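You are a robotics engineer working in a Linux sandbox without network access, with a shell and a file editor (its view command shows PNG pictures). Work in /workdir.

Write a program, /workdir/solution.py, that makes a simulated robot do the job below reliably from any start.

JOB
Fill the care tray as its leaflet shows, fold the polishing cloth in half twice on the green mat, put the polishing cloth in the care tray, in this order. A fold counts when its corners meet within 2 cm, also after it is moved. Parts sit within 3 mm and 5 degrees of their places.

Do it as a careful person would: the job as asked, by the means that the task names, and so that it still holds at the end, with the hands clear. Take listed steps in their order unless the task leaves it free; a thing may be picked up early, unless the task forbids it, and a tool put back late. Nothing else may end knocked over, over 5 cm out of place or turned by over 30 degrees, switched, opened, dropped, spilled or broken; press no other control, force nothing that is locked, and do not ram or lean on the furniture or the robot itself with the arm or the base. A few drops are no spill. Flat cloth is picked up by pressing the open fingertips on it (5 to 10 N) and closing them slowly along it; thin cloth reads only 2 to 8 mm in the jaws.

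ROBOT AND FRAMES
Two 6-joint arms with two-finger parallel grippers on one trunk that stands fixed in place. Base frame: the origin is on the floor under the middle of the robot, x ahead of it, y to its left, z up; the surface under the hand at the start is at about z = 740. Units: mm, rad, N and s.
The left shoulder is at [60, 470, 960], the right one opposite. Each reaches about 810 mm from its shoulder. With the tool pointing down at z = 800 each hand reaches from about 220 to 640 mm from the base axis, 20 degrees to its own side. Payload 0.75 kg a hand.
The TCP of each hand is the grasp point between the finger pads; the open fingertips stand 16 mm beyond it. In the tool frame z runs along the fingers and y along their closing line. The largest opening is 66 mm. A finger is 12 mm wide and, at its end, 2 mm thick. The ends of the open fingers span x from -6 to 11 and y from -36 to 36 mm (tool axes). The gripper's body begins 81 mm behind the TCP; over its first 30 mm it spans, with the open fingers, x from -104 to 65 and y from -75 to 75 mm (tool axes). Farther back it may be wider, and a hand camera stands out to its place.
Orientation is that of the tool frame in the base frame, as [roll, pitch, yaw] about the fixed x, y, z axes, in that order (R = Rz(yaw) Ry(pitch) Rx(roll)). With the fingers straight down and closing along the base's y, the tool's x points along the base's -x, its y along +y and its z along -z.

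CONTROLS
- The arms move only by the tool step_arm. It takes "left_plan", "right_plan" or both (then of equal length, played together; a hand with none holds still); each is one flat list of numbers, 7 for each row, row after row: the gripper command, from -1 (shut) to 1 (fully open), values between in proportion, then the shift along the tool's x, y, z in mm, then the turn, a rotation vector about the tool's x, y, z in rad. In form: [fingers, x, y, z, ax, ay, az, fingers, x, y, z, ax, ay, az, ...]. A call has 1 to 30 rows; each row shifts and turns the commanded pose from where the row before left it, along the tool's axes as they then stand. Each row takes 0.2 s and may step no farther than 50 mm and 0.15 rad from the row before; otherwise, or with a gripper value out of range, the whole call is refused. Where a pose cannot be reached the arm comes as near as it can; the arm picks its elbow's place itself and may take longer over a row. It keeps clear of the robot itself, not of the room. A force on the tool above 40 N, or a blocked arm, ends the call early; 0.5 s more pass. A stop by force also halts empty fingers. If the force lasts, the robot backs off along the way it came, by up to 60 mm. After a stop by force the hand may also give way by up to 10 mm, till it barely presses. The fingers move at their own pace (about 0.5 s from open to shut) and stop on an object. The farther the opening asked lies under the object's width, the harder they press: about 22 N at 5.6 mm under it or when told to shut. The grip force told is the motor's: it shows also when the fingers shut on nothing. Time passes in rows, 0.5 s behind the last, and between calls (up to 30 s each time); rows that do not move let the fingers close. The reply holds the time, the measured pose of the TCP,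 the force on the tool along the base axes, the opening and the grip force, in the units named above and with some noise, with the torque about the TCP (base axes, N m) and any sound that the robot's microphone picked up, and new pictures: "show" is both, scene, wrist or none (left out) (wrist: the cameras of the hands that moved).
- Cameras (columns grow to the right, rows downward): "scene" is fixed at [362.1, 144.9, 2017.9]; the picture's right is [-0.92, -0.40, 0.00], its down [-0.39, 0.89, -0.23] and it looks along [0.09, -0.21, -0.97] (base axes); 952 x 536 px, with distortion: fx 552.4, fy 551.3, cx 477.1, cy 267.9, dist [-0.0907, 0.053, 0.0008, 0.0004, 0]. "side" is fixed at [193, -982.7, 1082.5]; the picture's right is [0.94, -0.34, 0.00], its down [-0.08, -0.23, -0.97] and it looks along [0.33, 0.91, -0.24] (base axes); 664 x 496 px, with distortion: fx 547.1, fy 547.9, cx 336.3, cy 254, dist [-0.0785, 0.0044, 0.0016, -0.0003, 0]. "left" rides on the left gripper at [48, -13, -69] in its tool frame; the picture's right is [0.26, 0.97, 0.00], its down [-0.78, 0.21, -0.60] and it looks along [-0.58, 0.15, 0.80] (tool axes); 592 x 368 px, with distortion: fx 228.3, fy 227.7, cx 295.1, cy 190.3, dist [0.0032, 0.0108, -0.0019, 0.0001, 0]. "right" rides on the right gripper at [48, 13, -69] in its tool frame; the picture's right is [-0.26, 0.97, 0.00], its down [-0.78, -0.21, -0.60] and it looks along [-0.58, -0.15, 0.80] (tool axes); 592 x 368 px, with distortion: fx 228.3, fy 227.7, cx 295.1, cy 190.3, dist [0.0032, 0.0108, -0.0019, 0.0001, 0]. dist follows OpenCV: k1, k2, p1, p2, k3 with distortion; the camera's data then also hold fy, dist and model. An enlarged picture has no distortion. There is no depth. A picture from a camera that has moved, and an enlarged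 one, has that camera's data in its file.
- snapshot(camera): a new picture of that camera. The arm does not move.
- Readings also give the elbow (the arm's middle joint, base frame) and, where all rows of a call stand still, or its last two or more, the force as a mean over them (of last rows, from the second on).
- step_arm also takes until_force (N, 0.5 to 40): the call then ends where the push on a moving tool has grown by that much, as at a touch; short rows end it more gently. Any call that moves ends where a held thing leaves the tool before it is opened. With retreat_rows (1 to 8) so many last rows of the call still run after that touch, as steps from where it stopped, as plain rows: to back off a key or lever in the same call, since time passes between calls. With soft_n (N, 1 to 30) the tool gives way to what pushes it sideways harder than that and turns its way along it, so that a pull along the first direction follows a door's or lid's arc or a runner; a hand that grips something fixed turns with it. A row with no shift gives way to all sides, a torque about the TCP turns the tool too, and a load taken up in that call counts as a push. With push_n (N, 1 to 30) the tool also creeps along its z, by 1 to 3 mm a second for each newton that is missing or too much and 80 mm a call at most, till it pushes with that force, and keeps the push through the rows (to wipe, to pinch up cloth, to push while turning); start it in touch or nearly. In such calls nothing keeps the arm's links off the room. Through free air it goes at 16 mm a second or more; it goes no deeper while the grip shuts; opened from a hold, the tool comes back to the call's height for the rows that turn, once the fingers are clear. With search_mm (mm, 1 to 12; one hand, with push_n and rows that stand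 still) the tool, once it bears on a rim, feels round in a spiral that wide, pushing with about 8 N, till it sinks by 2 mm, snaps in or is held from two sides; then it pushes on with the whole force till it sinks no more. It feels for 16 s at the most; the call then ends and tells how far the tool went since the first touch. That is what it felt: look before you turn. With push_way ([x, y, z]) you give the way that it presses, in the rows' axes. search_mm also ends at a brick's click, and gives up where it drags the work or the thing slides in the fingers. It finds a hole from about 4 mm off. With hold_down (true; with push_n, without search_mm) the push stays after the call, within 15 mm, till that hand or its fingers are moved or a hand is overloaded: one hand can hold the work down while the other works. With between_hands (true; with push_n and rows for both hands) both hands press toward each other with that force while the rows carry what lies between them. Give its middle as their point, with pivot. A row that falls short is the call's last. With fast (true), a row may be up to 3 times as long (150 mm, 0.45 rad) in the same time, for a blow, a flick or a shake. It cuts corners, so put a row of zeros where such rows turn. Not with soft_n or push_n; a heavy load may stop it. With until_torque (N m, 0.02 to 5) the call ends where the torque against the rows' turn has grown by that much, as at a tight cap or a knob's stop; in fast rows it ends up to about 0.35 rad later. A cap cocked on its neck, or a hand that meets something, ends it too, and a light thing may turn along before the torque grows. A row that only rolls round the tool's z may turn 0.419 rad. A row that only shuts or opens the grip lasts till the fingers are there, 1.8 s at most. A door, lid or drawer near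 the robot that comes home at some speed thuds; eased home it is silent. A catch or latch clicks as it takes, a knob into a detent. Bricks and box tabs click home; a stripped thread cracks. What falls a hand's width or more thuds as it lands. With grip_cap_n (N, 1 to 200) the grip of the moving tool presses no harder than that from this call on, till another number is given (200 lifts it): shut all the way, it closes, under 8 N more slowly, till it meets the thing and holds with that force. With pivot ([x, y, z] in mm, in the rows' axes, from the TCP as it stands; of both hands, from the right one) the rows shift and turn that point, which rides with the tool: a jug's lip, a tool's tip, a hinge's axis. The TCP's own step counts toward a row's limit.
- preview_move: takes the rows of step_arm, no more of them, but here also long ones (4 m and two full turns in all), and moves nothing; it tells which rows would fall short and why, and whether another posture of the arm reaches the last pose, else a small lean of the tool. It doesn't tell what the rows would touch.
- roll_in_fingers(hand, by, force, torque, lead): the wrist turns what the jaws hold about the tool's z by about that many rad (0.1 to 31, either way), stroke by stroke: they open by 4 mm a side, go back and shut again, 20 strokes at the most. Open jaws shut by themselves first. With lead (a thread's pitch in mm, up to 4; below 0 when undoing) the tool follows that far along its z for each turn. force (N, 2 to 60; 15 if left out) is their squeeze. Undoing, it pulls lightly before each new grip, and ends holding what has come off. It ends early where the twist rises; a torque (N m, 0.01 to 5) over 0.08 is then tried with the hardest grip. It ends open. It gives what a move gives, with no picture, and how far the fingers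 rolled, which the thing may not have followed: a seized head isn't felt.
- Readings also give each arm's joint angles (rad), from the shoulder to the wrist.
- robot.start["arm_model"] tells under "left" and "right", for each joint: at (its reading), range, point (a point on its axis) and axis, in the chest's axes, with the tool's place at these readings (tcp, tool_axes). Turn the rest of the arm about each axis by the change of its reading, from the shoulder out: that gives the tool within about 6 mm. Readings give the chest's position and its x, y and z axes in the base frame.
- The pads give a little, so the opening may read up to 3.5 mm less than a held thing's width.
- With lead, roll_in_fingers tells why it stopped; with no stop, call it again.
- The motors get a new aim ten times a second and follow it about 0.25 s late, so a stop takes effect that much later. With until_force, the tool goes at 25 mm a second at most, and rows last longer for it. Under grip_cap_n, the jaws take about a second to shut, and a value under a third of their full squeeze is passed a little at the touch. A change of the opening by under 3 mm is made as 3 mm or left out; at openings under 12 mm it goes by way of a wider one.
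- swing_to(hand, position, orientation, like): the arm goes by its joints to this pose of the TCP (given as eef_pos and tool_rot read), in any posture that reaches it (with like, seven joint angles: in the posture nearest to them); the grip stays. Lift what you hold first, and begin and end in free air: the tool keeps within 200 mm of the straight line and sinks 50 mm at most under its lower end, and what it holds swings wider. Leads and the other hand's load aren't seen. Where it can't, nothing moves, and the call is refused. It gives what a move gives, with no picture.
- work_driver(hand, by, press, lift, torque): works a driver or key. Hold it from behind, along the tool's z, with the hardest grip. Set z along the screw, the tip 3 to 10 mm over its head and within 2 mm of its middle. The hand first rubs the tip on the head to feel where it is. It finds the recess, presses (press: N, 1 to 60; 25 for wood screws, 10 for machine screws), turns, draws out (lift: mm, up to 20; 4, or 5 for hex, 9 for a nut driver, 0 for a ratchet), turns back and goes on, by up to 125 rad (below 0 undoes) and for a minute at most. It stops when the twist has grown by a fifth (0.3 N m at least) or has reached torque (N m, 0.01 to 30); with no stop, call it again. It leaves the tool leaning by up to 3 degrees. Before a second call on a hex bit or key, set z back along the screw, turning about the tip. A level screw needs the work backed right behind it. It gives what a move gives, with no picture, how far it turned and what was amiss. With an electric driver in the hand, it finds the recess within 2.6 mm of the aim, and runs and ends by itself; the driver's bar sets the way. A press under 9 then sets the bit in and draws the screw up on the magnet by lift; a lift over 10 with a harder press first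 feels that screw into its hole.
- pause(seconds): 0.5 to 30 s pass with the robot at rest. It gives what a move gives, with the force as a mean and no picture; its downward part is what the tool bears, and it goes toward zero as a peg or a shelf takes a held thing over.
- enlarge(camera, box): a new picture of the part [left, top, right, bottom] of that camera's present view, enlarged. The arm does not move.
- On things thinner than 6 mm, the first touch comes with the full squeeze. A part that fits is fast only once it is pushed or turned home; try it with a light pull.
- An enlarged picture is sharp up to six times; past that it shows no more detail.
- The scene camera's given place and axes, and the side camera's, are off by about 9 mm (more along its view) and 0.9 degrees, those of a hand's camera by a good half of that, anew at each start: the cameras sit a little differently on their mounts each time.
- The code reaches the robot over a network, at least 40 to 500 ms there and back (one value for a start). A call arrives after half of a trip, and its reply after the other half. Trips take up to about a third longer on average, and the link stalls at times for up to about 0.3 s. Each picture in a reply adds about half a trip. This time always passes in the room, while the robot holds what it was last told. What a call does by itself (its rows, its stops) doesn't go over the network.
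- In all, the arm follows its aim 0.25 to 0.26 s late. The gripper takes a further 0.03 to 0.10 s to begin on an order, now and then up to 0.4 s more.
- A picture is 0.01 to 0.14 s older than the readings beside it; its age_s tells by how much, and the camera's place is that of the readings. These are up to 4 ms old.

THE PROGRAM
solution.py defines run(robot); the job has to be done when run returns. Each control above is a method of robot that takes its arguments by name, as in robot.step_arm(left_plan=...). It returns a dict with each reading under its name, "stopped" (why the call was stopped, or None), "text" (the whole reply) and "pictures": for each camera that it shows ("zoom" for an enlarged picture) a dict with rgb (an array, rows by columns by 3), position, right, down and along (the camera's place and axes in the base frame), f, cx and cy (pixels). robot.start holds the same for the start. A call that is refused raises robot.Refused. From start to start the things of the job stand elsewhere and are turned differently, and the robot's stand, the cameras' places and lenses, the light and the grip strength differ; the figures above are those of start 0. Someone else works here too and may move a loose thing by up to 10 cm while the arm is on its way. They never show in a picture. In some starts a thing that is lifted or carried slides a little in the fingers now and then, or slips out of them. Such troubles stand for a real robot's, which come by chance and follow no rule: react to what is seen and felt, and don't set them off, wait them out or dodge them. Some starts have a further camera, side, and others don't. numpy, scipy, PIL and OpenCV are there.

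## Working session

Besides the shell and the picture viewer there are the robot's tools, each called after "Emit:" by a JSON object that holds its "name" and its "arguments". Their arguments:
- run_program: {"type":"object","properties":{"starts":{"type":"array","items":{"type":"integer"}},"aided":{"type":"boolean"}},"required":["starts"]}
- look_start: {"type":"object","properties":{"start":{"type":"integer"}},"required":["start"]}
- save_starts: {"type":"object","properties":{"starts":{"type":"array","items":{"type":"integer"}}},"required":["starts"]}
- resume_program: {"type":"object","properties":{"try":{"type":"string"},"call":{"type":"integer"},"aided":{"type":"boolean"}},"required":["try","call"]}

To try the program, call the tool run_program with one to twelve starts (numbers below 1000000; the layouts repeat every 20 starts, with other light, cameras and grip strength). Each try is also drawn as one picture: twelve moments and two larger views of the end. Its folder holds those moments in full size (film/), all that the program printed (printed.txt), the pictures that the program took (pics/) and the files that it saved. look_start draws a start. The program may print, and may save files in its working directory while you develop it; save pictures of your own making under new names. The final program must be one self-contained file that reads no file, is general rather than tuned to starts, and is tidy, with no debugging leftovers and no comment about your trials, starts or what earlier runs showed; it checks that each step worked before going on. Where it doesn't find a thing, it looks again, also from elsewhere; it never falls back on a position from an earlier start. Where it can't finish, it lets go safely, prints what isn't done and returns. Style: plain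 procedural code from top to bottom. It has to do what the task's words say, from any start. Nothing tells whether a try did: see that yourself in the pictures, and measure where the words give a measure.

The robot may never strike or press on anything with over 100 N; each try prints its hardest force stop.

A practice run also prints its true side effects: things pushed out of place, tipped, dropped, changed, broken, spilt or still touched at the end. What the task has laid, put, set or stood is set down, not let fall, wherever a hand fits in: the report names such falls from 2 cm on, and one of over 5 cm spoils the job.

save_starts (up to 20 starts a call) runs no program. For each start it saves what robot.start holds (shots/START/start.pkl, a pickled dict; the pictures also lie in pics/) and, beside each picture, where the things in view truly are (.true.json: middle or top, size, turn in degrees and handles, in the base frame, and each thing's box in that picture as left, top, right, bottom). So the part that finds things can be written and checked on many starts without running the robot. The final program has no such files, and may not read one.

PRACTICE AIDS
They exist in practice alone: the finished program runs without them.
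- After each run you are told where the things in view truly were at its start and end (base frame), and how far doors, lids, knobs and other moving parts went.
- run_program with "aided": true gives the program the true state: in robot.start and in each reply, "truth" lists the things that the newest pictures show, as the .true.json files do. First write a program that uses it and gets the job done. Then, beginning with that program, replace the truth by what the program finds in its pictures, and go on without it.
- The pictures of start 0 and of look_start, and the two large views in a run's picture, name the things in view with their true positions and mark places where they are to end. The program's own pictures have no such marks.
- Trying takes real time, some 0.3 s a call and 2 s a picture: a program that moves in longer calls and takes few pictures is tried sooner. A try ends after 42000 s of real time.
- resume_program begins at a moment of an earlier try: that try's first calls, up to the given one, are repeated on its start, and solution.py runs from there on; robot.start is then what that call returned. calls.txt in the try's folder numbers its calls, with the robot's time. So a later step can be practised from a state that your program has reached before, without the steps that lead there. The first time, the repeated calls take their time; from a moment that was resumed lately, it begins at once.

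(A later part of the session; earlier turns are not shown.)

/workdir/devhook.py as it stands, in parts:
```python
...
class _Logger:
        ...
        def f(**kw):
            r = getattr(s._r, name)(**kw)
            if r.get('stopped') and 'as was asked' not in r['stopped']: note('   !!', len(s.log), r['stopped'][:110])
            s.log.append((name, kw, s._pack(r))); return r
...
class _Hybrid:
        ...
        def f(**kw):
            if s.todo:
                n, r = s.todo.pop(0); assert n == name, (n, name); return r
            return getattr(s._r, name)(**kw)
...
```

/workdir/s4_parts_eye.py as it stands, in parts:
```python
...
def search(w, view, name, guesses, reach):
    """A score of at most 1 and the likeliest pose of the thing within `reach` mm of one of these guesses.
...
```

```bash
cd /workdir; cat nn.sh tt.sh; cat devhook.py
```

```text
#!/bin/bash
# notes of the newest run (all its starts), filtered by an optional pattern
cd /workdir; n=$(ls runs | tail -1 | cut -d_ -f1); for d in runs/${2:-$n}_*; do echo "== $d"; grep -E "${1:-.}" $d/notes.txt | cut -c1-190; grep -E "Error|Stuck|Setback|not done" $d/printed.txt | cut -c1-160; done
#!/bin/bash
# compact whole-job summary
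cd /workdir; n=$(ls runs | tail -1 | cut -d_ -f1); for d in runs/${1:-$n}_*; do
echo -n "${d##*start} seat$(grep -c 'checkpoint step[2-8] ' $d/notes.txt) "
grep -E 'FOLD|swept|lifted|BAY|SETBACK|overhang|layers|limit|!! short' $d/notes.txt | sed -E 's/ top [0-9.]+//; s/from FR: //; s/swept \[ *(\S+) +(\S+) *\].*/sw\2/; s/(FOLD1) gaps ([0-9]+ [0-9]+).*/F1 \2/; s/, /,/g; s/carry: lean ([0-9]+).0 overhang/| oh/; s/lifted /l/; s/SETBACK the /!/; s/SETBACK /!/; s/worst //; s/layers.*shift (\[.*\]) apart/sh\1 ap/; s/!! [0-9]+ stopped.*limit.*/FORCE/; s/!! short.*/SHORT/; s/FOLD2/F2/; s/N[RL] |FL //g' | tr '\n' ' ' | tr -s ' '; grep -E "Error|Stopped|could not" $d/printed.txt | cut -c1-120 | tr '\n' ' '; echo; done


# ================================================================ development only
import pickle as _pickle, time as _time, traceback as _tb
np.set_printoptions(precision=2, suppress=True, linewidth=170)
import builtins as _b
def note(*a): _b.print(*a, file=open('notes.txt', 'a'))
class _Logger:
    def __init__(s, robot):
        s._r = robot; s.start = robot.start; s.Refused = robot.Refused; s.log = [('start', {}, s._pack(robot.start))]
    def _pack(s, r):
        d = dict(r); d['pictures'] = {}
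        for c, p in (r.get('pictures') or {}).items():
            p = dict(p); p['png'] = cv2.imencode('.png', p.pop('rgb')[:, :, ::-1], [cv2.IMWRITE_PNG_COMPRESSION, 1])[1]; d['pictures'][c] = p
        return d
    def __getattr__(s, name):
        def f(**kw):
            r = getattr(s._r, name)(**kw)
            if r.get('stopped') and 'as was asked' not in r['stopped']: note('   !!', len(s.log), r['stopped'][:110])
            s.log.append((name, kw, s._pack(r))); return r
        return f
def _truth(r): return {t['name'].replace('touch up ', '').replace('filler ', '') + ('_top' if 'top' in t else ''): t for t in r.get('truth', [])}
_run = run
def run(robot):
    if getattr(robot, 'replaying', False) is True: return _run(robot)
    lg = _Logger(robot); t = _time.process_time()
    try: _run(lg)
    except Exception: _tb.print_exc()
    finally:
        _pickle.dump(lg.log, open('log.pkl', 'wb')); print('cpu', round(_time.process_time() - t, 1))
def _save(w, name):
    d = dict(vars(w)); n = len(w.robot.log) - 1 + getattr(w, 'calls0', 0); d.pop('robot'); d.pop('reading'); d['calls0'] = n
    _pickle.dump(d, open(f'ckpt_{name}.pkl', 'wb')); note('checkpoint', name, 'after call', n)
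def _load(robot, run, name):
    import glob
    w = SimpleNamespace(**_pickle.load(open(glob.glob(f'/workdir/runs/{run}/ckpt_{name}.pkl')[0], 'rb')))
    w.robot, w.reading = robot, robot.start
    for a in w.arms.values(): vars(a).setdefault('holds', None); vars(a).setdefault('held', None); vars(a).setdefault('load', 0.0); vars(a).setdefault('barred', []); vars(a).setdefault('trail', [])
    for v in w.lenses.values(): vars(v).setdefault('size', np.array(v.hidden.shape[::-1]))
    vars(w).setdefault('first_look', w.lenses['scene']); vars(w).setdefault('scooped_again', False); vars(w).setdefault('casts', {}); vars(w).setdefault('misses', [])
    return w
def _snap(w, cam='scene', around=None):
    if around is None: return call(w, 'snapshot', camera=cam)
    v = make_view(w.sidepic, cam) if cam == 'side' else w.lenses[cam]
    v.pose = v.told
    px = project(v, around); size = np.array(v.rgb.shape[1::-1]); half = size / 2 * np.clip((np.ptp(px, axis=0) / size).max(), 1 / 6, 0.9)
    mid = np.clip((px.min(0) + px.max(0)) / 2, half, size - half)
    return call(w, 'enlarge', camera=cam, box=[float(x) for x in np.r_[mid - half, mid + half]])
def _state(w, hands=HANDS):
    return ' '.join(f"{h[0]}: p{true_pose(w, h)[:3, 3].round(1)} F{np.array(w.reading[h + '_force'])} gap {w.reading[h + '_finger_gap']} {w.reading[h + '_finger_force']}" for h in hands)
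def _mine(w, r, p):
    m = _truth(r).get('green mat_top'); w.true_mat = m['top'] if m else w.true_mat
    return carry(mat_pose(w), np.array(p, float) - w.true_mat + [0, 0, 2])
def _corners(w, tag=''):
    r = _snap(w, 'scene', carry(mat_pose(w), oblong((0, -100, 0), (200, 330), 2)[:, 0])); c = _truth(r).get('polishing cloth')
    if c is None: note(tag, 'cloth not seen'); return None
    C = _mine(w, r, c['own_corners']); w.hull = _mine(w, r, c['corners']); note(tag, C.round().astype(int).tolist(), 'hull', w.hull[:, :2].round().astype(int).tolist(), c['top_z'], c['lies_open']); return C
def _side(w):
    if w.sidepic is not None: _snap(w, 'side', carry(mat_pose(w), oblong((0, -100, 50), (200, 200), 2)[:, 0]))

def _last_truth(w):
    for _, _, r in w.robot.log[::-1]:
        if r.get('pictures'): return r
def _judge(w, tag, snap=False):
    if 'truth' not in w.robot.start: return
    if snap: _snap(w, 'scene', carry(mat_pose(w), oblong((0, 0, 0), (200, 220), 2)[:, 0]))
    r = _last_truth(w); c = _truth(r).get('polishing cloth')
    if c is None: note(tag, 'cloth not seen'); return
    C = _mine(w, r, c['own_corners']); d = lambda a, b: (C[a] - C[b]).round().astype(int).tolist(); n = lambda a, b: round(float(np.linalg.norm(C[a] - C[b])))
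    if tag == 'FOLD1': note(tag, 'gaps', n(0, 3), n(1, 2), d(0, 3), d(1, 2), 'top', c['top_z'])
    else: note(tag, 'worst', max(n(a, b) for a in range(4) for b in range(a)), 'from FR: NR', d(1, 2), 'NL', d(0, 2), 'FL', d(3, 2), 'top', c['top_z'])
    if tag == 'BAY': note('   hull in bay', (carry(np.linalg.inv(tray_pose(w)), _mine(w, r, c['corners']))[:, :2] - [BAY_MIDDLE, 0]).round().tolist())
def _hang(w):
    if 'truth' not in w.robot.start: return
    r = _snap(w, 'scene', carry(mat_pose(w), oblong((0, 0, 80), (200, 220), 2)[:, 0])); c = _truth(r).get('polishing cloth')
    if c is None: return
    C = _mine(w, r, c['own_corners']); note('   HANG near, far', [round(true_pose(w, h)[2, 3] - C[k, 2]) for h, k in (('left', 0), ('left', 3), ('right', 1), ('right', 2))])
def _fake(w):
    w.seated = list(PARTS); w.parts = {n: hole_pose(w, n) for n in PARTS}
    for _, _, r in w.robot.log:
        m = _truth(r).get('green mat_top')
        if m: w.true_mat = m['top']

def _film(w, hand):
    if not getattr(w, 'film', False): return
    p = true_pose(w, hand)[:3, 3]; note('   film', _state(w, [hand]))
    _snap(w, 'side', np.array([p + (x, y, z) for x in (-110, 110) for y in (-60, 60) for z in (min(-90, 730 - p[2]), 50)])); _snap(w, hand); _judge(w, '   now')
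def _sidepic(w):
    import json
    d = json.load(open('/workdir/runs/033_start12/pics/000_side.json')); L = _pickle.load(open('/workdir/runs/033_start12/log.pkl', 'rb'))
    p = dict(L[0][2]['pictures']['side']); p['rgb'] = cv2.imdecode(p['png'], 1); w.sidepic = p; w.film = True

def _start_no():
    import os
    return int(os.getcwd().split('start')[-1].split('_')[0])
def _own(w):
    r = _snap(w, 'scene', carry(mat_pose(w), oblong((-60, 0, 0), (140, 200), 2)[:, 0])); c = _truth(r).get('polishing cloth')
    return _mine(w, r, c['own_corners'])

def _close0(w, hand):
    if getattr(w, 'close', False): look(w, hand, carry(true_pose(w, hand), [(x, y, 0) for x in (-25, 25) for y in (-45, 45)]))

_PEEKS = []
def _peek(w, hand, edge, inward, v):
    _PEEKS.append((edge, inward, v.pose, v.focal, v.centre, v.rgb, v.hidden, w.casts[hand])); _pickle.dump(_PEEKS, open('peeks.pkl', 'wb'))
def _shot(w, hand):
    look(w, hand, carry(true_pose(w, hand), [(x, y, z) for x in (-25, 25) for y in (-70, 70) for z in (-10, 40)]))
def _limit(w):
    T = _truth(w.robot.start); m = w.true_mat; lim = 99
    for n, t in T.items():
        if n in PARTS and t['centre'][0] < m[0] + 25 + max(0, 467 - m[0]) - 30 + t['size'][0] / 2: lim = min(lim, t['centre'][1] - t['size'][0] / 2 - 5 - (m[1] + 150))
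    w.pull_limit = lim; note('pull limit', lim)

_RIDGES = []
def _ridge(w, hand):
    v = look(w, hand, carry(true_pose(w, hand), [(x, y, 0) for x in (-10, 35) for y in (-30, 30)]))
    _RIDGES.append((hand, true_pose(w, hand), v.pose, v.focal, v.centre, cv2.imencode('.png', v.rgb)[1], np.packbits(v.hidden), w.casts[hand])); _pickle.dump(_RIDGES, open('ridges.pkl', 'wb'))

_CORN = []
def _keep_corner(w, v, corner, tag):
    r = _last_truth(w); c = _truth(r).get('polishing cloth') if r else None
    C = carry(np.linalg.inv(corner), _mine(w, r, c['own_corners'])) if c else None
    _CORN.append(dict(tag=tag, kind='y90', corner=corner, pose=v.pose, focal=v.focal, centre=v.centre, png=cv2.imencode('.png', v.rgb)[1], hidden=np.packbits(v.hidden), cast=w.casts[v.name], C=C))
    _pickle.dump(_CORN, open('corn.pkl', 'wb'))
    if c: note('   corner', C[:, :2].round().astype(int).tolist())

if '_close' not in globals(): _close = _close0

class _Hybrid:
    """Replays the logged replies of calls first+1..last, then hands over to the robot."""
    def __init__(s, robot, run, first, last):
        L = _pickle.load(open(f'/workdir/runs/{run}/log.pkl', 'rb')); s._r, s.Refused, s.log = robot, robot.Refused, robot.log
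        un = lambda r: dict(r, pictures={c: dict(p, rgb=cv2.imdecode(p['png'], 1)[:, :, ::-1]) for c, p in r['pictures'].items()})
        s.todo = [(n, un(r)) for n, _, r in L[first + 1:last + 1]]; s.start = dict(un(L[first][2]), truth=L[0][2].get('truth', []))
    def __getattr__(s, name):
        def f(**kw):
            if s.todo:
                n, r = s.todo.pop(0); assert n == name, (n, name); return r
            return getattr(s._r, name)(**kw)
        return f
def _hybrid(robot, run, step):
    import re as _re
    w = _load(robot, run, step); L = _pickle.load(open(f'/workdir/runs/{run}/log.pkl', 'rb'))
    last = min(range(w.calls0, len(L)), key=lambda k: abs(L[k][2].get('time_s', -1e9) - robot.start['time_s'])); note('hybrid', w.calls0, last)
    w.robot = _Hybrid(robot, run, w.calls0, last); w.reading = next(L[k][2] for k in range(w.calls0, 0, -1) if 'left_eef_pos' in L[k][2])
    return w

_make_view = make_view
def make_view(picture, name):
    v = _make_view(picture, name); v.rgb = np.ascontiguousarray(picture["rgb"][:, :, :3]); return v
```

```bash
cd /workdir && cp -r bak108 /tmp/bak108_copy 2>/dev/null; mkdir -p bak116 && cp s[0-7]_*.py bak116/ && ./tt.sh 116; cat d95.py | head -40; sed -n '/carry: lean/,$p' runs/116_start520/notes.txt | cut -c1-170
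```

```text
512 seat7 !beech stick did not go into its hole 261 SHORT F1 2 2 sw34.7 l4.5 30 F1 2 3 F2 14 [0,-2,-2] [-8,5,7] [-6,0,3] sh[ 0. -5.] ap 10.2 | oh -2.1 sw39.7 l4.0 29 BAY 8 [4,4,-1] [-1,7,4] [-3,2,2] 
513 seat7 !white stick did not go into its hole 298 F1 2 3 sw32.2 l4.6 31 F1 2 4 F2 15 [-1,-5,-2] [-8,3,8] [-6,-2,4] sh[ 0. -7.] ap 12.1 | oh -1.6 sw35.7 l4.5 31 BAY 10 [-1,2,-2] [3,8,5] [2,2,3] 
514 seat7  SHORT F1 2 4 sw30.6 l4.9 28 F1 2 3 F2 16 [-2,0,-2] [-7,10,9] [-6,6,4] sh[ 0. -5.] ap 13.4 F2 sq16 16 [-2,0,-2] [-11,1,11] [-9,-2,5] sh[1. 0.] ap 11.9 | oh -1.8 sw40. l3.5 28 BAY 11 [-2,11,-1] [-1,5,5] [0,4,3] 
515 seat7 F1 2 4 sw36.9 l4.8 33 F1 2 2 F2 17 [0,-1,-2] [-4,10,10] [-4,5,4] sh[ 0. -11.] ap 16.0 F2 sq16 16 [1,1,-2] [-9,1,11] [-7,-2,5] sh[ 1. -1.] ap 10.0 | oh -1.7 sw37.2 l7.0 21 BAY 9 [1,2,-1] [-2,6,6] [-4,1,4] 
516 seat7 F1 2 2 sw39.4 l4.8 24 F1 29 2 F2 24 [-1,-1,-2] [-2,16,15] [-5,1,3] sh[ 0. -10.] ap 21.3 F2 sq16 19 [0,-1,-2] [-9,2,15] [-12,-11,3] sh[ 0. -0.] ap 12.7 | oh -1.3 sw34.1 l3.7 15 BAY 16 [0,2,-2] [0,-5,12] [-2,-13,1] 
517 seat7 F1 2 2 sw35.5 l6.7 10 F1 3 2 F2 15 [-1,-2,-1] [-5,9,8] [-5,5,6] sh[ 0. -9.] ap 12.9 | oh -1.3 sw37.6 l4.2 22 BAY 9 [0,2,-2] [2,7,5] [1,4,4] 
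518 seat7 !oil bottle slipped out of the right hand 132 SHORT SHORT SHORT SHORT F1 2 2 sw31.2 l5.4 20 F1 30 2 F2 23 [0,-1,-2] [-1,15,15] [-6,0,3] sh[ 0. -9.] ap 20.3 F2 sq16 21 [0,-1,-2] [-4,8,16] [-6,-2,2] sh[0. 0.] ap 13.1 | oh -0.7 sw39.4 l3.9 20 BAY 14 [-3,5,-2] [3,9,10] [0,2,2] 
519 seat7 F1 1 3 sw35.8 l4.5 33 F1 3 2 F2 14 [-2,-1,-1] [-6,6,11] [-6,0,4] sh[ 0. -3.] ap 9.5 | oh -0.5 sw34.5 l8.4 32 BAY 11 [-3,1,-2] [2,8,5] [-1,2,2] 
520 seat7 F1 1 2 sw31.8 l5.1 24 F2 23 [0,0,-2] [6,20,7] [6,16,4] sh[ 0. -18.] ap 21.0 F2 sq16 20 [4,12,-2] [8,16,9] [8,14,5] sh[ 0. -8.] ap 17.8 F2 sq18 15 [4,13,-2] [7,9,9] [7,7,6] sh[ 0. -2.] ap 4.5 | oh -0.7 sw30.5 !right hand did not get the cloth 352 | oh -0.7 sw27.6 l3.5 19 BAY 190 [18,187,29] [19,22,5] [15,13,3] 
521 seat7 F1 2 2 sw33.6 l4.6 33 F1 5 3 F2 13 [0,-2,-2] [-1,8,6] [-4,-3,3] sh[ 0. -4.] ap 10.3 | oh -1.0 sw37.3 l5.9 33 BAY 14 [3,1,-2] [5,11,8] [2,4,8] 
523 seat7 !beech stick does not sit in its hole 232 SHORT F1 3 3 sw32.3 l4.8 33 F1 2 2 F2 17 [1,1,-2] [-4,10,11] [-2,6,5] sh[ 0. -5.] ap 12.5 | oh -1.9 sw36.5 l4.0 33 BAY 8 [0,4,-2] [-1,7,4] [2,4,3] 
527 seat7 F1 3 2 sw33. l4.8 33 F1 6 3 F2 13 [0,-2,-2] [-4,7,7] [-7,-1,4] sh[ 0. -4.] ap 10.2 | oh -2.3 sw37.5 l3.9 33 BAY 14 [-5,1,-2] [4,9,5] [-1,2,3] 
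import glob,re,sys,numpy as np
rows=[]
for d in sorted(sum([glob.glob(f'runs/{r}_start*') for r in sys.argv[1:]],[])):
    try: t=open(d+'/notes.txt').read()
    except: continue
    for n,b in enumerate(t.split('fold 2:')[1:]):
        num=lambda tag:[float(x) for x in re.findall(r'-?\d+\.?\d*',re.search(tag+r'(.*)',b)[1])]
        try: f,j,s,l=num('felt'),num('jog'),num('swept'),num('lifted'); c=num('closed'); sh=num('shut')
        except: continue
        rows.append((l[0],f"{d[5:8]}_{d[-3:]} #{n} {b[1]} thick {j[0]:.1f} felt d {f[1]:.0f} z {f[2]:.1f} {f[3]:.1f} F{f[4]:5.1f} | jog {j[1]:5.1f} {j[2]:5.1f} z {j[3]:4.1f} {j[4]:.1f} F{j[5]:5.1f} | sw {s[0]:5.1f} {s[1]:5.1f} dz {s[2]-j[3]:4.1f} {s[3]-j[3]:4.1f} F{s[4]:5.1f} | cl {c[0]} sh {sh[0]} l {l[0]}"))
for _,r in sorted(rows): print(r)
carry: lean 0.0 overhang -0.7
   outside 0
   land right [-2.1  0.9]
   felt [-9.  42.8] [3.5 4.1] 4.9
   jog 3.2 [ 6.2 44.1] [0.8 7. ] 7.0
   !! 348 stopped in row 13 (right hand): the held thing left the tool; the commanded pose is now the measured one
   swept [16.9 30.5] [2.1 7.7] 0.1
   closed 14.7 1
   weak 10.9 22.3
   shut 10.7 24
SETBACK the right hand did not get the cloth 352
   cloth [[-155, -16], [-162, -154], [-26, -166], [-13, -24]] area 208
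   tray [-0.06  0.04  0.  ]
carry: lean 0.0 overhang -0.7
   outside 0
   land right [-2.2  0. ]
   felt [-9.9 41.6] [3.9 4.2] 5.2
   jog 3.1 [ 2.3 40.4] [1.1 7. ] 6.1
   !! 363 stopped in row 14 (right hand): the held thing left the tool; the commanded pose is now the measured one
   swept [15.6 27.6] [1.5 5. ] 3.5
   closed 12.5 0
   weak 3.8 7.5
   shut 3.5 18
   lifted 3.5 19
   tray [-0.36  0.19 -0.09]
   over 3.5
   cloth [[-33, -264], [-9, -398], [121, -380], [129, -214]] area 242
BAY worst 190 from FR: NR [18, 187, 29] NL [19, 22, 5] FL [15, 13, 3] top 797.0
   hull in bay [[-90.0, 47.0], [-63.0, -92.0], [69.0, -73.0], [70.0, 101.0]]
checkpoint step13 after call 375
```

```bash
cd /workdir && cat > d99.py <<'E'
import glob,re,sys,numpy as np
rows=[]
for d in sorted(sum([glob.glob(f'runs/{r}_start*') for r in sys.argv[1:]],[])):
    try: t=open(d+'/notes.txt').read()
    except: continue
    for n,b in enumerate(t.split('carry: lean')[1:]):
        num=lambda tag:[float(x) for x in re.findall(r'-?\d+\.?\d*',re.search(tag+r'(.*)',b)[1])]
        try: f,j,s=num('felt'),num('jog'),num('swept'); c=num('closed'); sh=num('shut')
        except: continue
        l=num('lifted')[0] if 'lifted' in b else -1
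        bay=num('BAY')[0] if 'BAY' in b else -1
        h=b.split('\n')[0]
        rows.append((s[1],f"{d[5:8]}_{d[-3:]} #{n}{h[:4]} oh{h.split()[-1]:>5} th {j[0]:.1f} felt {f[1]:.0f} | jog {j[1]:5.1f} {j[2]:5.1f} z {j[3]:4.1f} | sw {s[0]:5.1f} {s[1]:5.1f} dz {s[2]-j[3]:4.1f} {s[3]-j[3]:4.1f} | cl {c[0]} sh {sh[0]} l {l} bay {bay} {'FORCE' if 'limit' in b else ''}"))
for _,r in sorted(rows): print(r)
E
python3 d99.py 096 097 098 104 108 109 113 114 115 116
```

```text
116_520 #1 0.0 oh -0.7 th 3.1 felt 42 | jog   2.3  40.4 z  1.1 | sw  15.6  27.6 dz  0.4  3.9 | cl 12.5 sh 3.5 l 3.5 bay 190.0 
116_520 #0 0.0 oh -0.7 th 3.2 felt 43 | jog   6.2  44.1 z  0.8 | sw  16.9  30.5 dz  1.3  6.9 | cl 14.7 sh 10.7 l -1 bay -1 
109_413 #0 0.0 oh -1.5 th 2.8 felt 41 | jog  -2.4  36.5 z  1.2 | sw  19.8  32.1 dz  4.6  8.5 | cl 12.9 sh 3.6 l 3.6 bay 9.0 
096_405 #0 0.0 oh -1.4 th 2.7 felt 42 | jog   2.0  39.9 z  1.3 | sw  20.1  32.5 dz  3.2  6.9 | cl 13.0 sh 4.0 l 4.0 bay 14.0 
096_401 #0 0.0 oh -1.0 th 2.8 felt 43 | jog   3.9  42.1 z  2.7 | sw  20.4  32.7 dz  0.4  5.1 | cl 13.2 sh 6.2 l 3.8 bay 9.0 
109_463 #0 0.0 oh  0.0 th 3.3 felt 42 | jog   4.4  42.3 z  1.1 | sw  21.2  33.3 dz  3.1  6.1 | cl 12.5 sh 7.0 l 6.7 bay 9.0 
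109_507 #0 0.0 oh -1.3 th 2.7 felt 42 | jog   2.3  39.9 z  1.9 | sw  19.1  33.4 dz  2.4  6.6 | cl 14.9 sh 3.6 l 3.6 bay 22.0 
115_507 #0 0.0 oh -0.7 th 3.2 felt 40 | jog  -4.2  33.9 z  1.5 | sw  19.7  33.6 dz  0.7  6.5 | cl 15.1 sh 3.8 l 3.8 bay 8.0 FORCE
116_516 #0 0.0 oh -1.3 th 2.8 felt 42 | jog  -2.0  36.7 z  0.8 | sw  22.5  34.1 dz  3.8  7.5 | cl 12.2 sh 3.7 l 3.7 bay 16.0 
098_425 #0 0.0 oh -2.0 th 3.0 felt 40 | jog  -1.0  37.4 z  0.9 | sw  21.5  34.5 dz  1.1  6.4 | cl 14.0 sh 4.8 l 4.8 bay 13.0 
104_461 #0 0.0 oh -3.0 th 3.2 felt 39 | jog  -1.2  36.7 z  1.7 | sw  20.8  34.5 dz  1.5  6.3 | cl 14.4 sh 3.6 l 3.5 bay 15.0 
116_519 #0 0.0 oh -0.5 th 2.1 felt 42 | jog  -0.5  37.3 z  1.0 | sw  21.7  34.5 dz  3.1  6.4 | cl 13.3 sh 8.4 l 8.4 bay 11.0 
096_408 #0 0.0 oh -0.3 th 2.2 felt 41 | jog  -1.9  36.2 z  0.8 | sw  27.1  34.8 dz -0.2  2.5 | cl 8.1 sh 7.8 l 7.5 bay 11.0 
098_413 #0 0.0 oh -3.0 th 2.8 felt 40 | jog  -6.1  32.1 z  0.8 | sw  21.9  34.8 dz  5.0  8.1 | cl 13.2 sh 6.3 l 6.3 bay 27.0 
098_421 #0 0.0 oh -1.9 th 3.4 felt 42 | jog   1.6  40.5 z  1.8 | sw  21.1  34.8 dz  2.5  7.2 | cl 14.4 sh 4.4 l 3.6 bay 16.0 
108_501 #0 0.0 oh -1.1 th 2.4 felt 43 | jog   2.7  40.9 z  2.9 | sw  20.9  35.2 dz  2.7  6.5 | cl 14.8 sh 6.5 l 6.5 bay 9.0 
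096_403 #0 0.0 oh -1.8 th 2.2 felt 42 | jog   1.7  39.4 z  1.1 | sw  23.0  35.4 dz  1.9  5.9 | cl 13.0 sh 4.0 l 4.0 bay 9.0 
098_416 #0 0.0 oh -1.8 th 3.5 felt 39 | jog  -0.1  37.8 z  1.0 | sw  29.5  35.4 dz  1.9  4.6 | cl 6.5 sh 3.8 l 3.8 bay 12.0 
116_513 #0 0.0 oh -1.6 th 2.7 felt 43 | jog   0.3  38.6 z  1.1 | sw  23.0  35.7 dz  4.4  8.3 | cl 13.3 sh 4.5 l 4.5 bay 10.0 
096_410 #0 0.0 oh  6.6 th 2.8 felt 42 | jog   2.0  40.2 z  1.8 | sw  31.6  35.9 dz  0.9  2.6 | cl 4.6 sh 4.5 l 3.8 bay 22.0 
104_464 #0 0.0 oh -2.0 th 2.5 felt 44 | jog   1.9  40.0 z  0.9 | sw  23.7  36.2 dz  0.4  5.0 | cl 13.3 sh 4.0 l 4.0 bay 7.0 
104_473 #1 0.0 oh -1.8 th 3.0 felt 42 | jog   0.1  38.7 z  1.1 | sw  22.4  36.4 dz  0.8  6.5 | cl 15.1 sh 4.0 l 4.0 bay 7.0 
098_419 #0 0.0 oh -1.0 th 2.8 felt 43 | jog   0.0  38.7 z  1.1 | sw  22.9  36.5 dz  3.5  6.7 | cl 14.0 sh 6.2 l 5.9 bay 12.0 
109_503 #0 0.0 oh -0.6 th 2.6 felt 42 | jog  -1.2  37.0 z  1.1 | sw  23.5  36.5 dz  3.4  6.3 | cl 13.3 sh 6.5 l 6.5 bay 9.0 
116_523 #0 0.0 oh -1.9 th 2.9 felt 43 | jog   1.6  40.3 z  1.8 | sw  24.0  36.5 dz  0.3  5.5 | cl 13.5 sh 4.0 l 4.0 bay 8.0 
098_415 #0 0.0 oh -2.0 th 2.6 felt 41 | jog  -0.4  39.0 z  0.2 | sw  23.2  36.6 dz  4.2  8.8 | cl 14.2 sh 4.3 l 4.3 bay 9.0 
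104_473 #0 0.0 oh -1.8 th 2.3 felt 42 | jog   0.1  38.6 z  1.4 | sw  23.5  36.7 dz  0.4  5.1 | cl 14.0 sh 9.0 l -1 bay -1 
104_469 #1 0.0 oh -1.5 th 2.5 felt 44 | jog   1.6  40.7 z  1.1 | sw  21.6  36.8 dz -0.1  5.6 | cl 16.2 sh 5.2 l 5.2 bay 11.0 
108_507 #0 0.0 oh -1.9 th 3.0 felt 40 | jog   1.1  39.1 z  1.0 | sw  24.8  36.9 dz  0.4  5.3 | cl 13.1 sh 3.6 l 3.4 bay 10.0 
116_515 #0 0.0 oh -1.7 th 2.2 felt 41 | jog  -0.1  38.0 z  1.0 | sw  24.7  37.2 dz  0.2  4.5 | cl 13.2 sh 7.0 l 7.0 bay 9.0 
104_470 #0 0.0 oh -2.1 th 2.9 felt 42 | jog  -0.9  38.1 z  0.3 | sw  25.1  37.3 dz  3.9  7.1 | cl 12.6 sh 4.2 l 4.0 bay 17.0 
116_521 #0 0.0 oh -1.0 th 2.6 felt 43 | jog   0.1  37.7 z  2.6 | sw  23.1  37.3 dz  0.2  5.6 | cl 15.2 sh 5.9 l 5.9 bay 14.0 
104_466 #0 0.0 oh -1.2 th 2.5 felt 42 | jog  -1.2  37.5 z  1.6 | sw  25.7  37.4 dz  3.6  6.2 | cl 12.0 sh 3.7 l 3.6 bay 11.0 
108_505 #0 0.0 oh -1.2 th 3.3 felt 43 | jog   3.0  41.2 z  0.9 | sw  23.5  37.4 dz  3.0  6.7 | cl 14.4 sh 6.2 l 4.0 bay 12.0 
116_527 #0 0.0 oh -2.3 th 2.9 felt 40 | jog  -2.3  35.4 z  1.5 | sw  24.4  37.5 dz  0.2  5.5 | cl 14.2 sh 3.9 l 3.9 bay 14.0 
116_517 #0 0.0 oh -1.3 th 3.1 felt 40 | jog  -0.7  37.4 z  0.7 | sw  23.8  37.6 dz  3.2  7.0 | cl 14.3 sh 4.2 l 4.2 bay 9.0 
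108_509 #0 0.0 oh -1.1 th 2.9 felt 44 | jog   0.6  39.2 z  1.1 | sw  23.1  37.8 dz  3.0  6.2 | cl 15.0 sh 7.7 l 7.4 bay 12.0 
104_474 #0 0.0 oh -2.5 th 2.9 felt 43 | jog   0.1  38.2 z  1.6 | sw  25.1  38.2 dz  0.6  6.0 | cl 14.1 sh 3.8 l 3.8 bay 9.0 
098_414 #0 0.0 oh -2.9 th 2.6 felt 42 | jog  -0.1  38.3 z  0.9 | sw  33.4  38.3 dz  0.9  2.8 | cl 5.3 sh 4.2 l 3.9 bay 25.0 
104_462 #0 0.0 oh -1.2 th 2.5 felt 43 | jog  -1.0  38.3 z  1.3 | sw  23.0  38.3 dz  3.4  7.5 | cl 15.8 sh 7.6 l 7.2 bay 10.0 
104_469 #0 0.0 oh -1.5 th 2.4 felt 43 | jog  -2.8  36.3 z  1.1 | sw  24.9  38.3 dz  3.1  6.2 | cl 13.8 sh 10.5 l -1 bay -1 FORCE
108_503 #0 0.0 oh -3.0 th 2.6 felt 43 | jog   0.8  38.9 z  1.0 | sw  24.9  38.3 dz  3.1  6.2 | cl 13.7 sh 3.6 l 3.6 bay 13.0 
098_412 #0 0.0 oh -3.0 th 2.3 felt 43 | jog  -0.3  37.9 z  0.9 | sw  30.4  38.4 dz  0.5  3.4 | cl 8.5 sh 4.0 l 4.0 bay 10.0 
098_418 #0 0.0 oh -1.6 th 2.4 felt 43 | jog  -1.4  37.4 z  0.7 | sw  30.6  38.5 dz  0.3  3.2 | cl 8.4 sh 7.6 l 7.2 bay 12.0 
096_402 #0 0.0 oh -2.2 th 2.4 felt 41 | jog   1.5  39.9 z  0.8 | sw  31.4  38.6 dz  0.7  3.4 | cl 7.7 sh 6.6 l 3.9 bay 12.0 
097_407 #0 0.0 oh -2.0 th 3.2 felt 44 | jog   0.4  38.9 z  1.5 | sw  26.9  38.7 dz  0.3  5.5 | cl 12.9 sh 4.1 l 4.1 bay 20.0 
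096_409 #0 0.0 oh -2.1 th 2.6 felt 43 | jog   1.6  40.1 z  0.8 | sw  26.5  39.0 dz  0.0  4.9 | cl 13.5 sh 4.6 l 4.3 bay 13.0 
116_518 #0 0.0 oh -0.7 th 3.2 felt 42 | jog   0.3  38.9 z  0.2 | sw  26.9  39.4 dz  0.9  6.1 | cl 13.5 sh 3.9 l 3.9 bay 14.0 
096_400 #0 0.0 oh  5.3 th 2.7 felt 42 | jog   2.1  39.5 z  0.6 | sw  31.8  39.6 dz  0.5  3.6 | cl 8.4 sh 7.6 l 7.6 bay 14.0 
104_463 #0 0.0 oh -2.3 th 3.2 felt 43 | jog   0.7  39.0 z  0.3 | sw  25.6  39.6 dz  3.8  7.2 | cl 14.4 sh 3.8 l 3.8 bay 11.0 
098_417 #0 0.0 oh -1.8 th 2.7 felt 42 | jog  -2.9  36.0 z  1.5 | sw  26.2  39.7 dz  2.9  6.9 | cl 14.1 sh 3.7 l 3.7 bay 7.0 
116_512 #0 0.0 oh -2.1 th 2.0 felt 42 | jog  -0.0  38.1 z  0.7 | sw  27.4  39.7 dz  0.2  4.3 | cl 13.0 sh 4.0 l 4.0 bay 8.0 
096_404 #0 0.0 oh -2.0 th 2.3 felt 43 | jog  -0.3  38.4 z  1.2 | sw  33.4  39.8 dz  1.2  3.6 | cl 6.8 sh 4.1 l 4.1 bay 11.0 
097_402 #0 0.0 oh -2.0 th 2.3 felt 42 | jog   1.1  39.2 z  1.4 | sw  36.4  39.9 dz  2.3  3.6 | cl 3.7 sh 3.7 l 3.7 bay 9.0 
104_468 #0 0.0 oh -1.1 th 2.8 felt 41 | jog  -1.6  37.0 z  0.8 | sw  26.2  39.9 dz  3.4  7.9 | cl 14.5 sh 6.2 l 3.6 bay 9.0 
116_514 #0 0.0 oh -1.8 th 3.0 felt 42 | jog  -1.1  37.6 z  1.2 | sw  25.8  40.0 dz  2.0  6.8 | cl 15.0 sh 3.5 l 3.5 bay 11.0 
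098_420 #0 0.0 oh -1.7 th 3.2 felt 42 | jog   1.8  40.1 z  0.6 | sw  33.3  40.2 dz  0.8  3.8 | cl 7.6 sh 4.0 l 4.0 bay 14.0 
098_430 #0 0.0 oh -1.8 th 2.3 felt 43 | jog  -2.1  36.6 z  0.8 | sw  35.2  40.3 dz  1.7  3.6 | cl 5.4 sh 4.1 l 3.7 bay 9.0 
109_509 #0 0.0 oh -2.0 th 3.0 felt 43 | jog  -2.0  37.3 z  1.2 | sw  28.2  40.3 dz  1.5  6.4 | cl 13.1 sh 6.1 l 3.8 bay 16.0 
096_406 #0 0.0 oh -0.1 th 2.7 felt 40 | jog  -2.3  36.2 z  0.7 | sw  37.7  41.3 dz  2.6  4.1 | cl 3.9 sh 3.9 l 3.9 bay 20.0 
```

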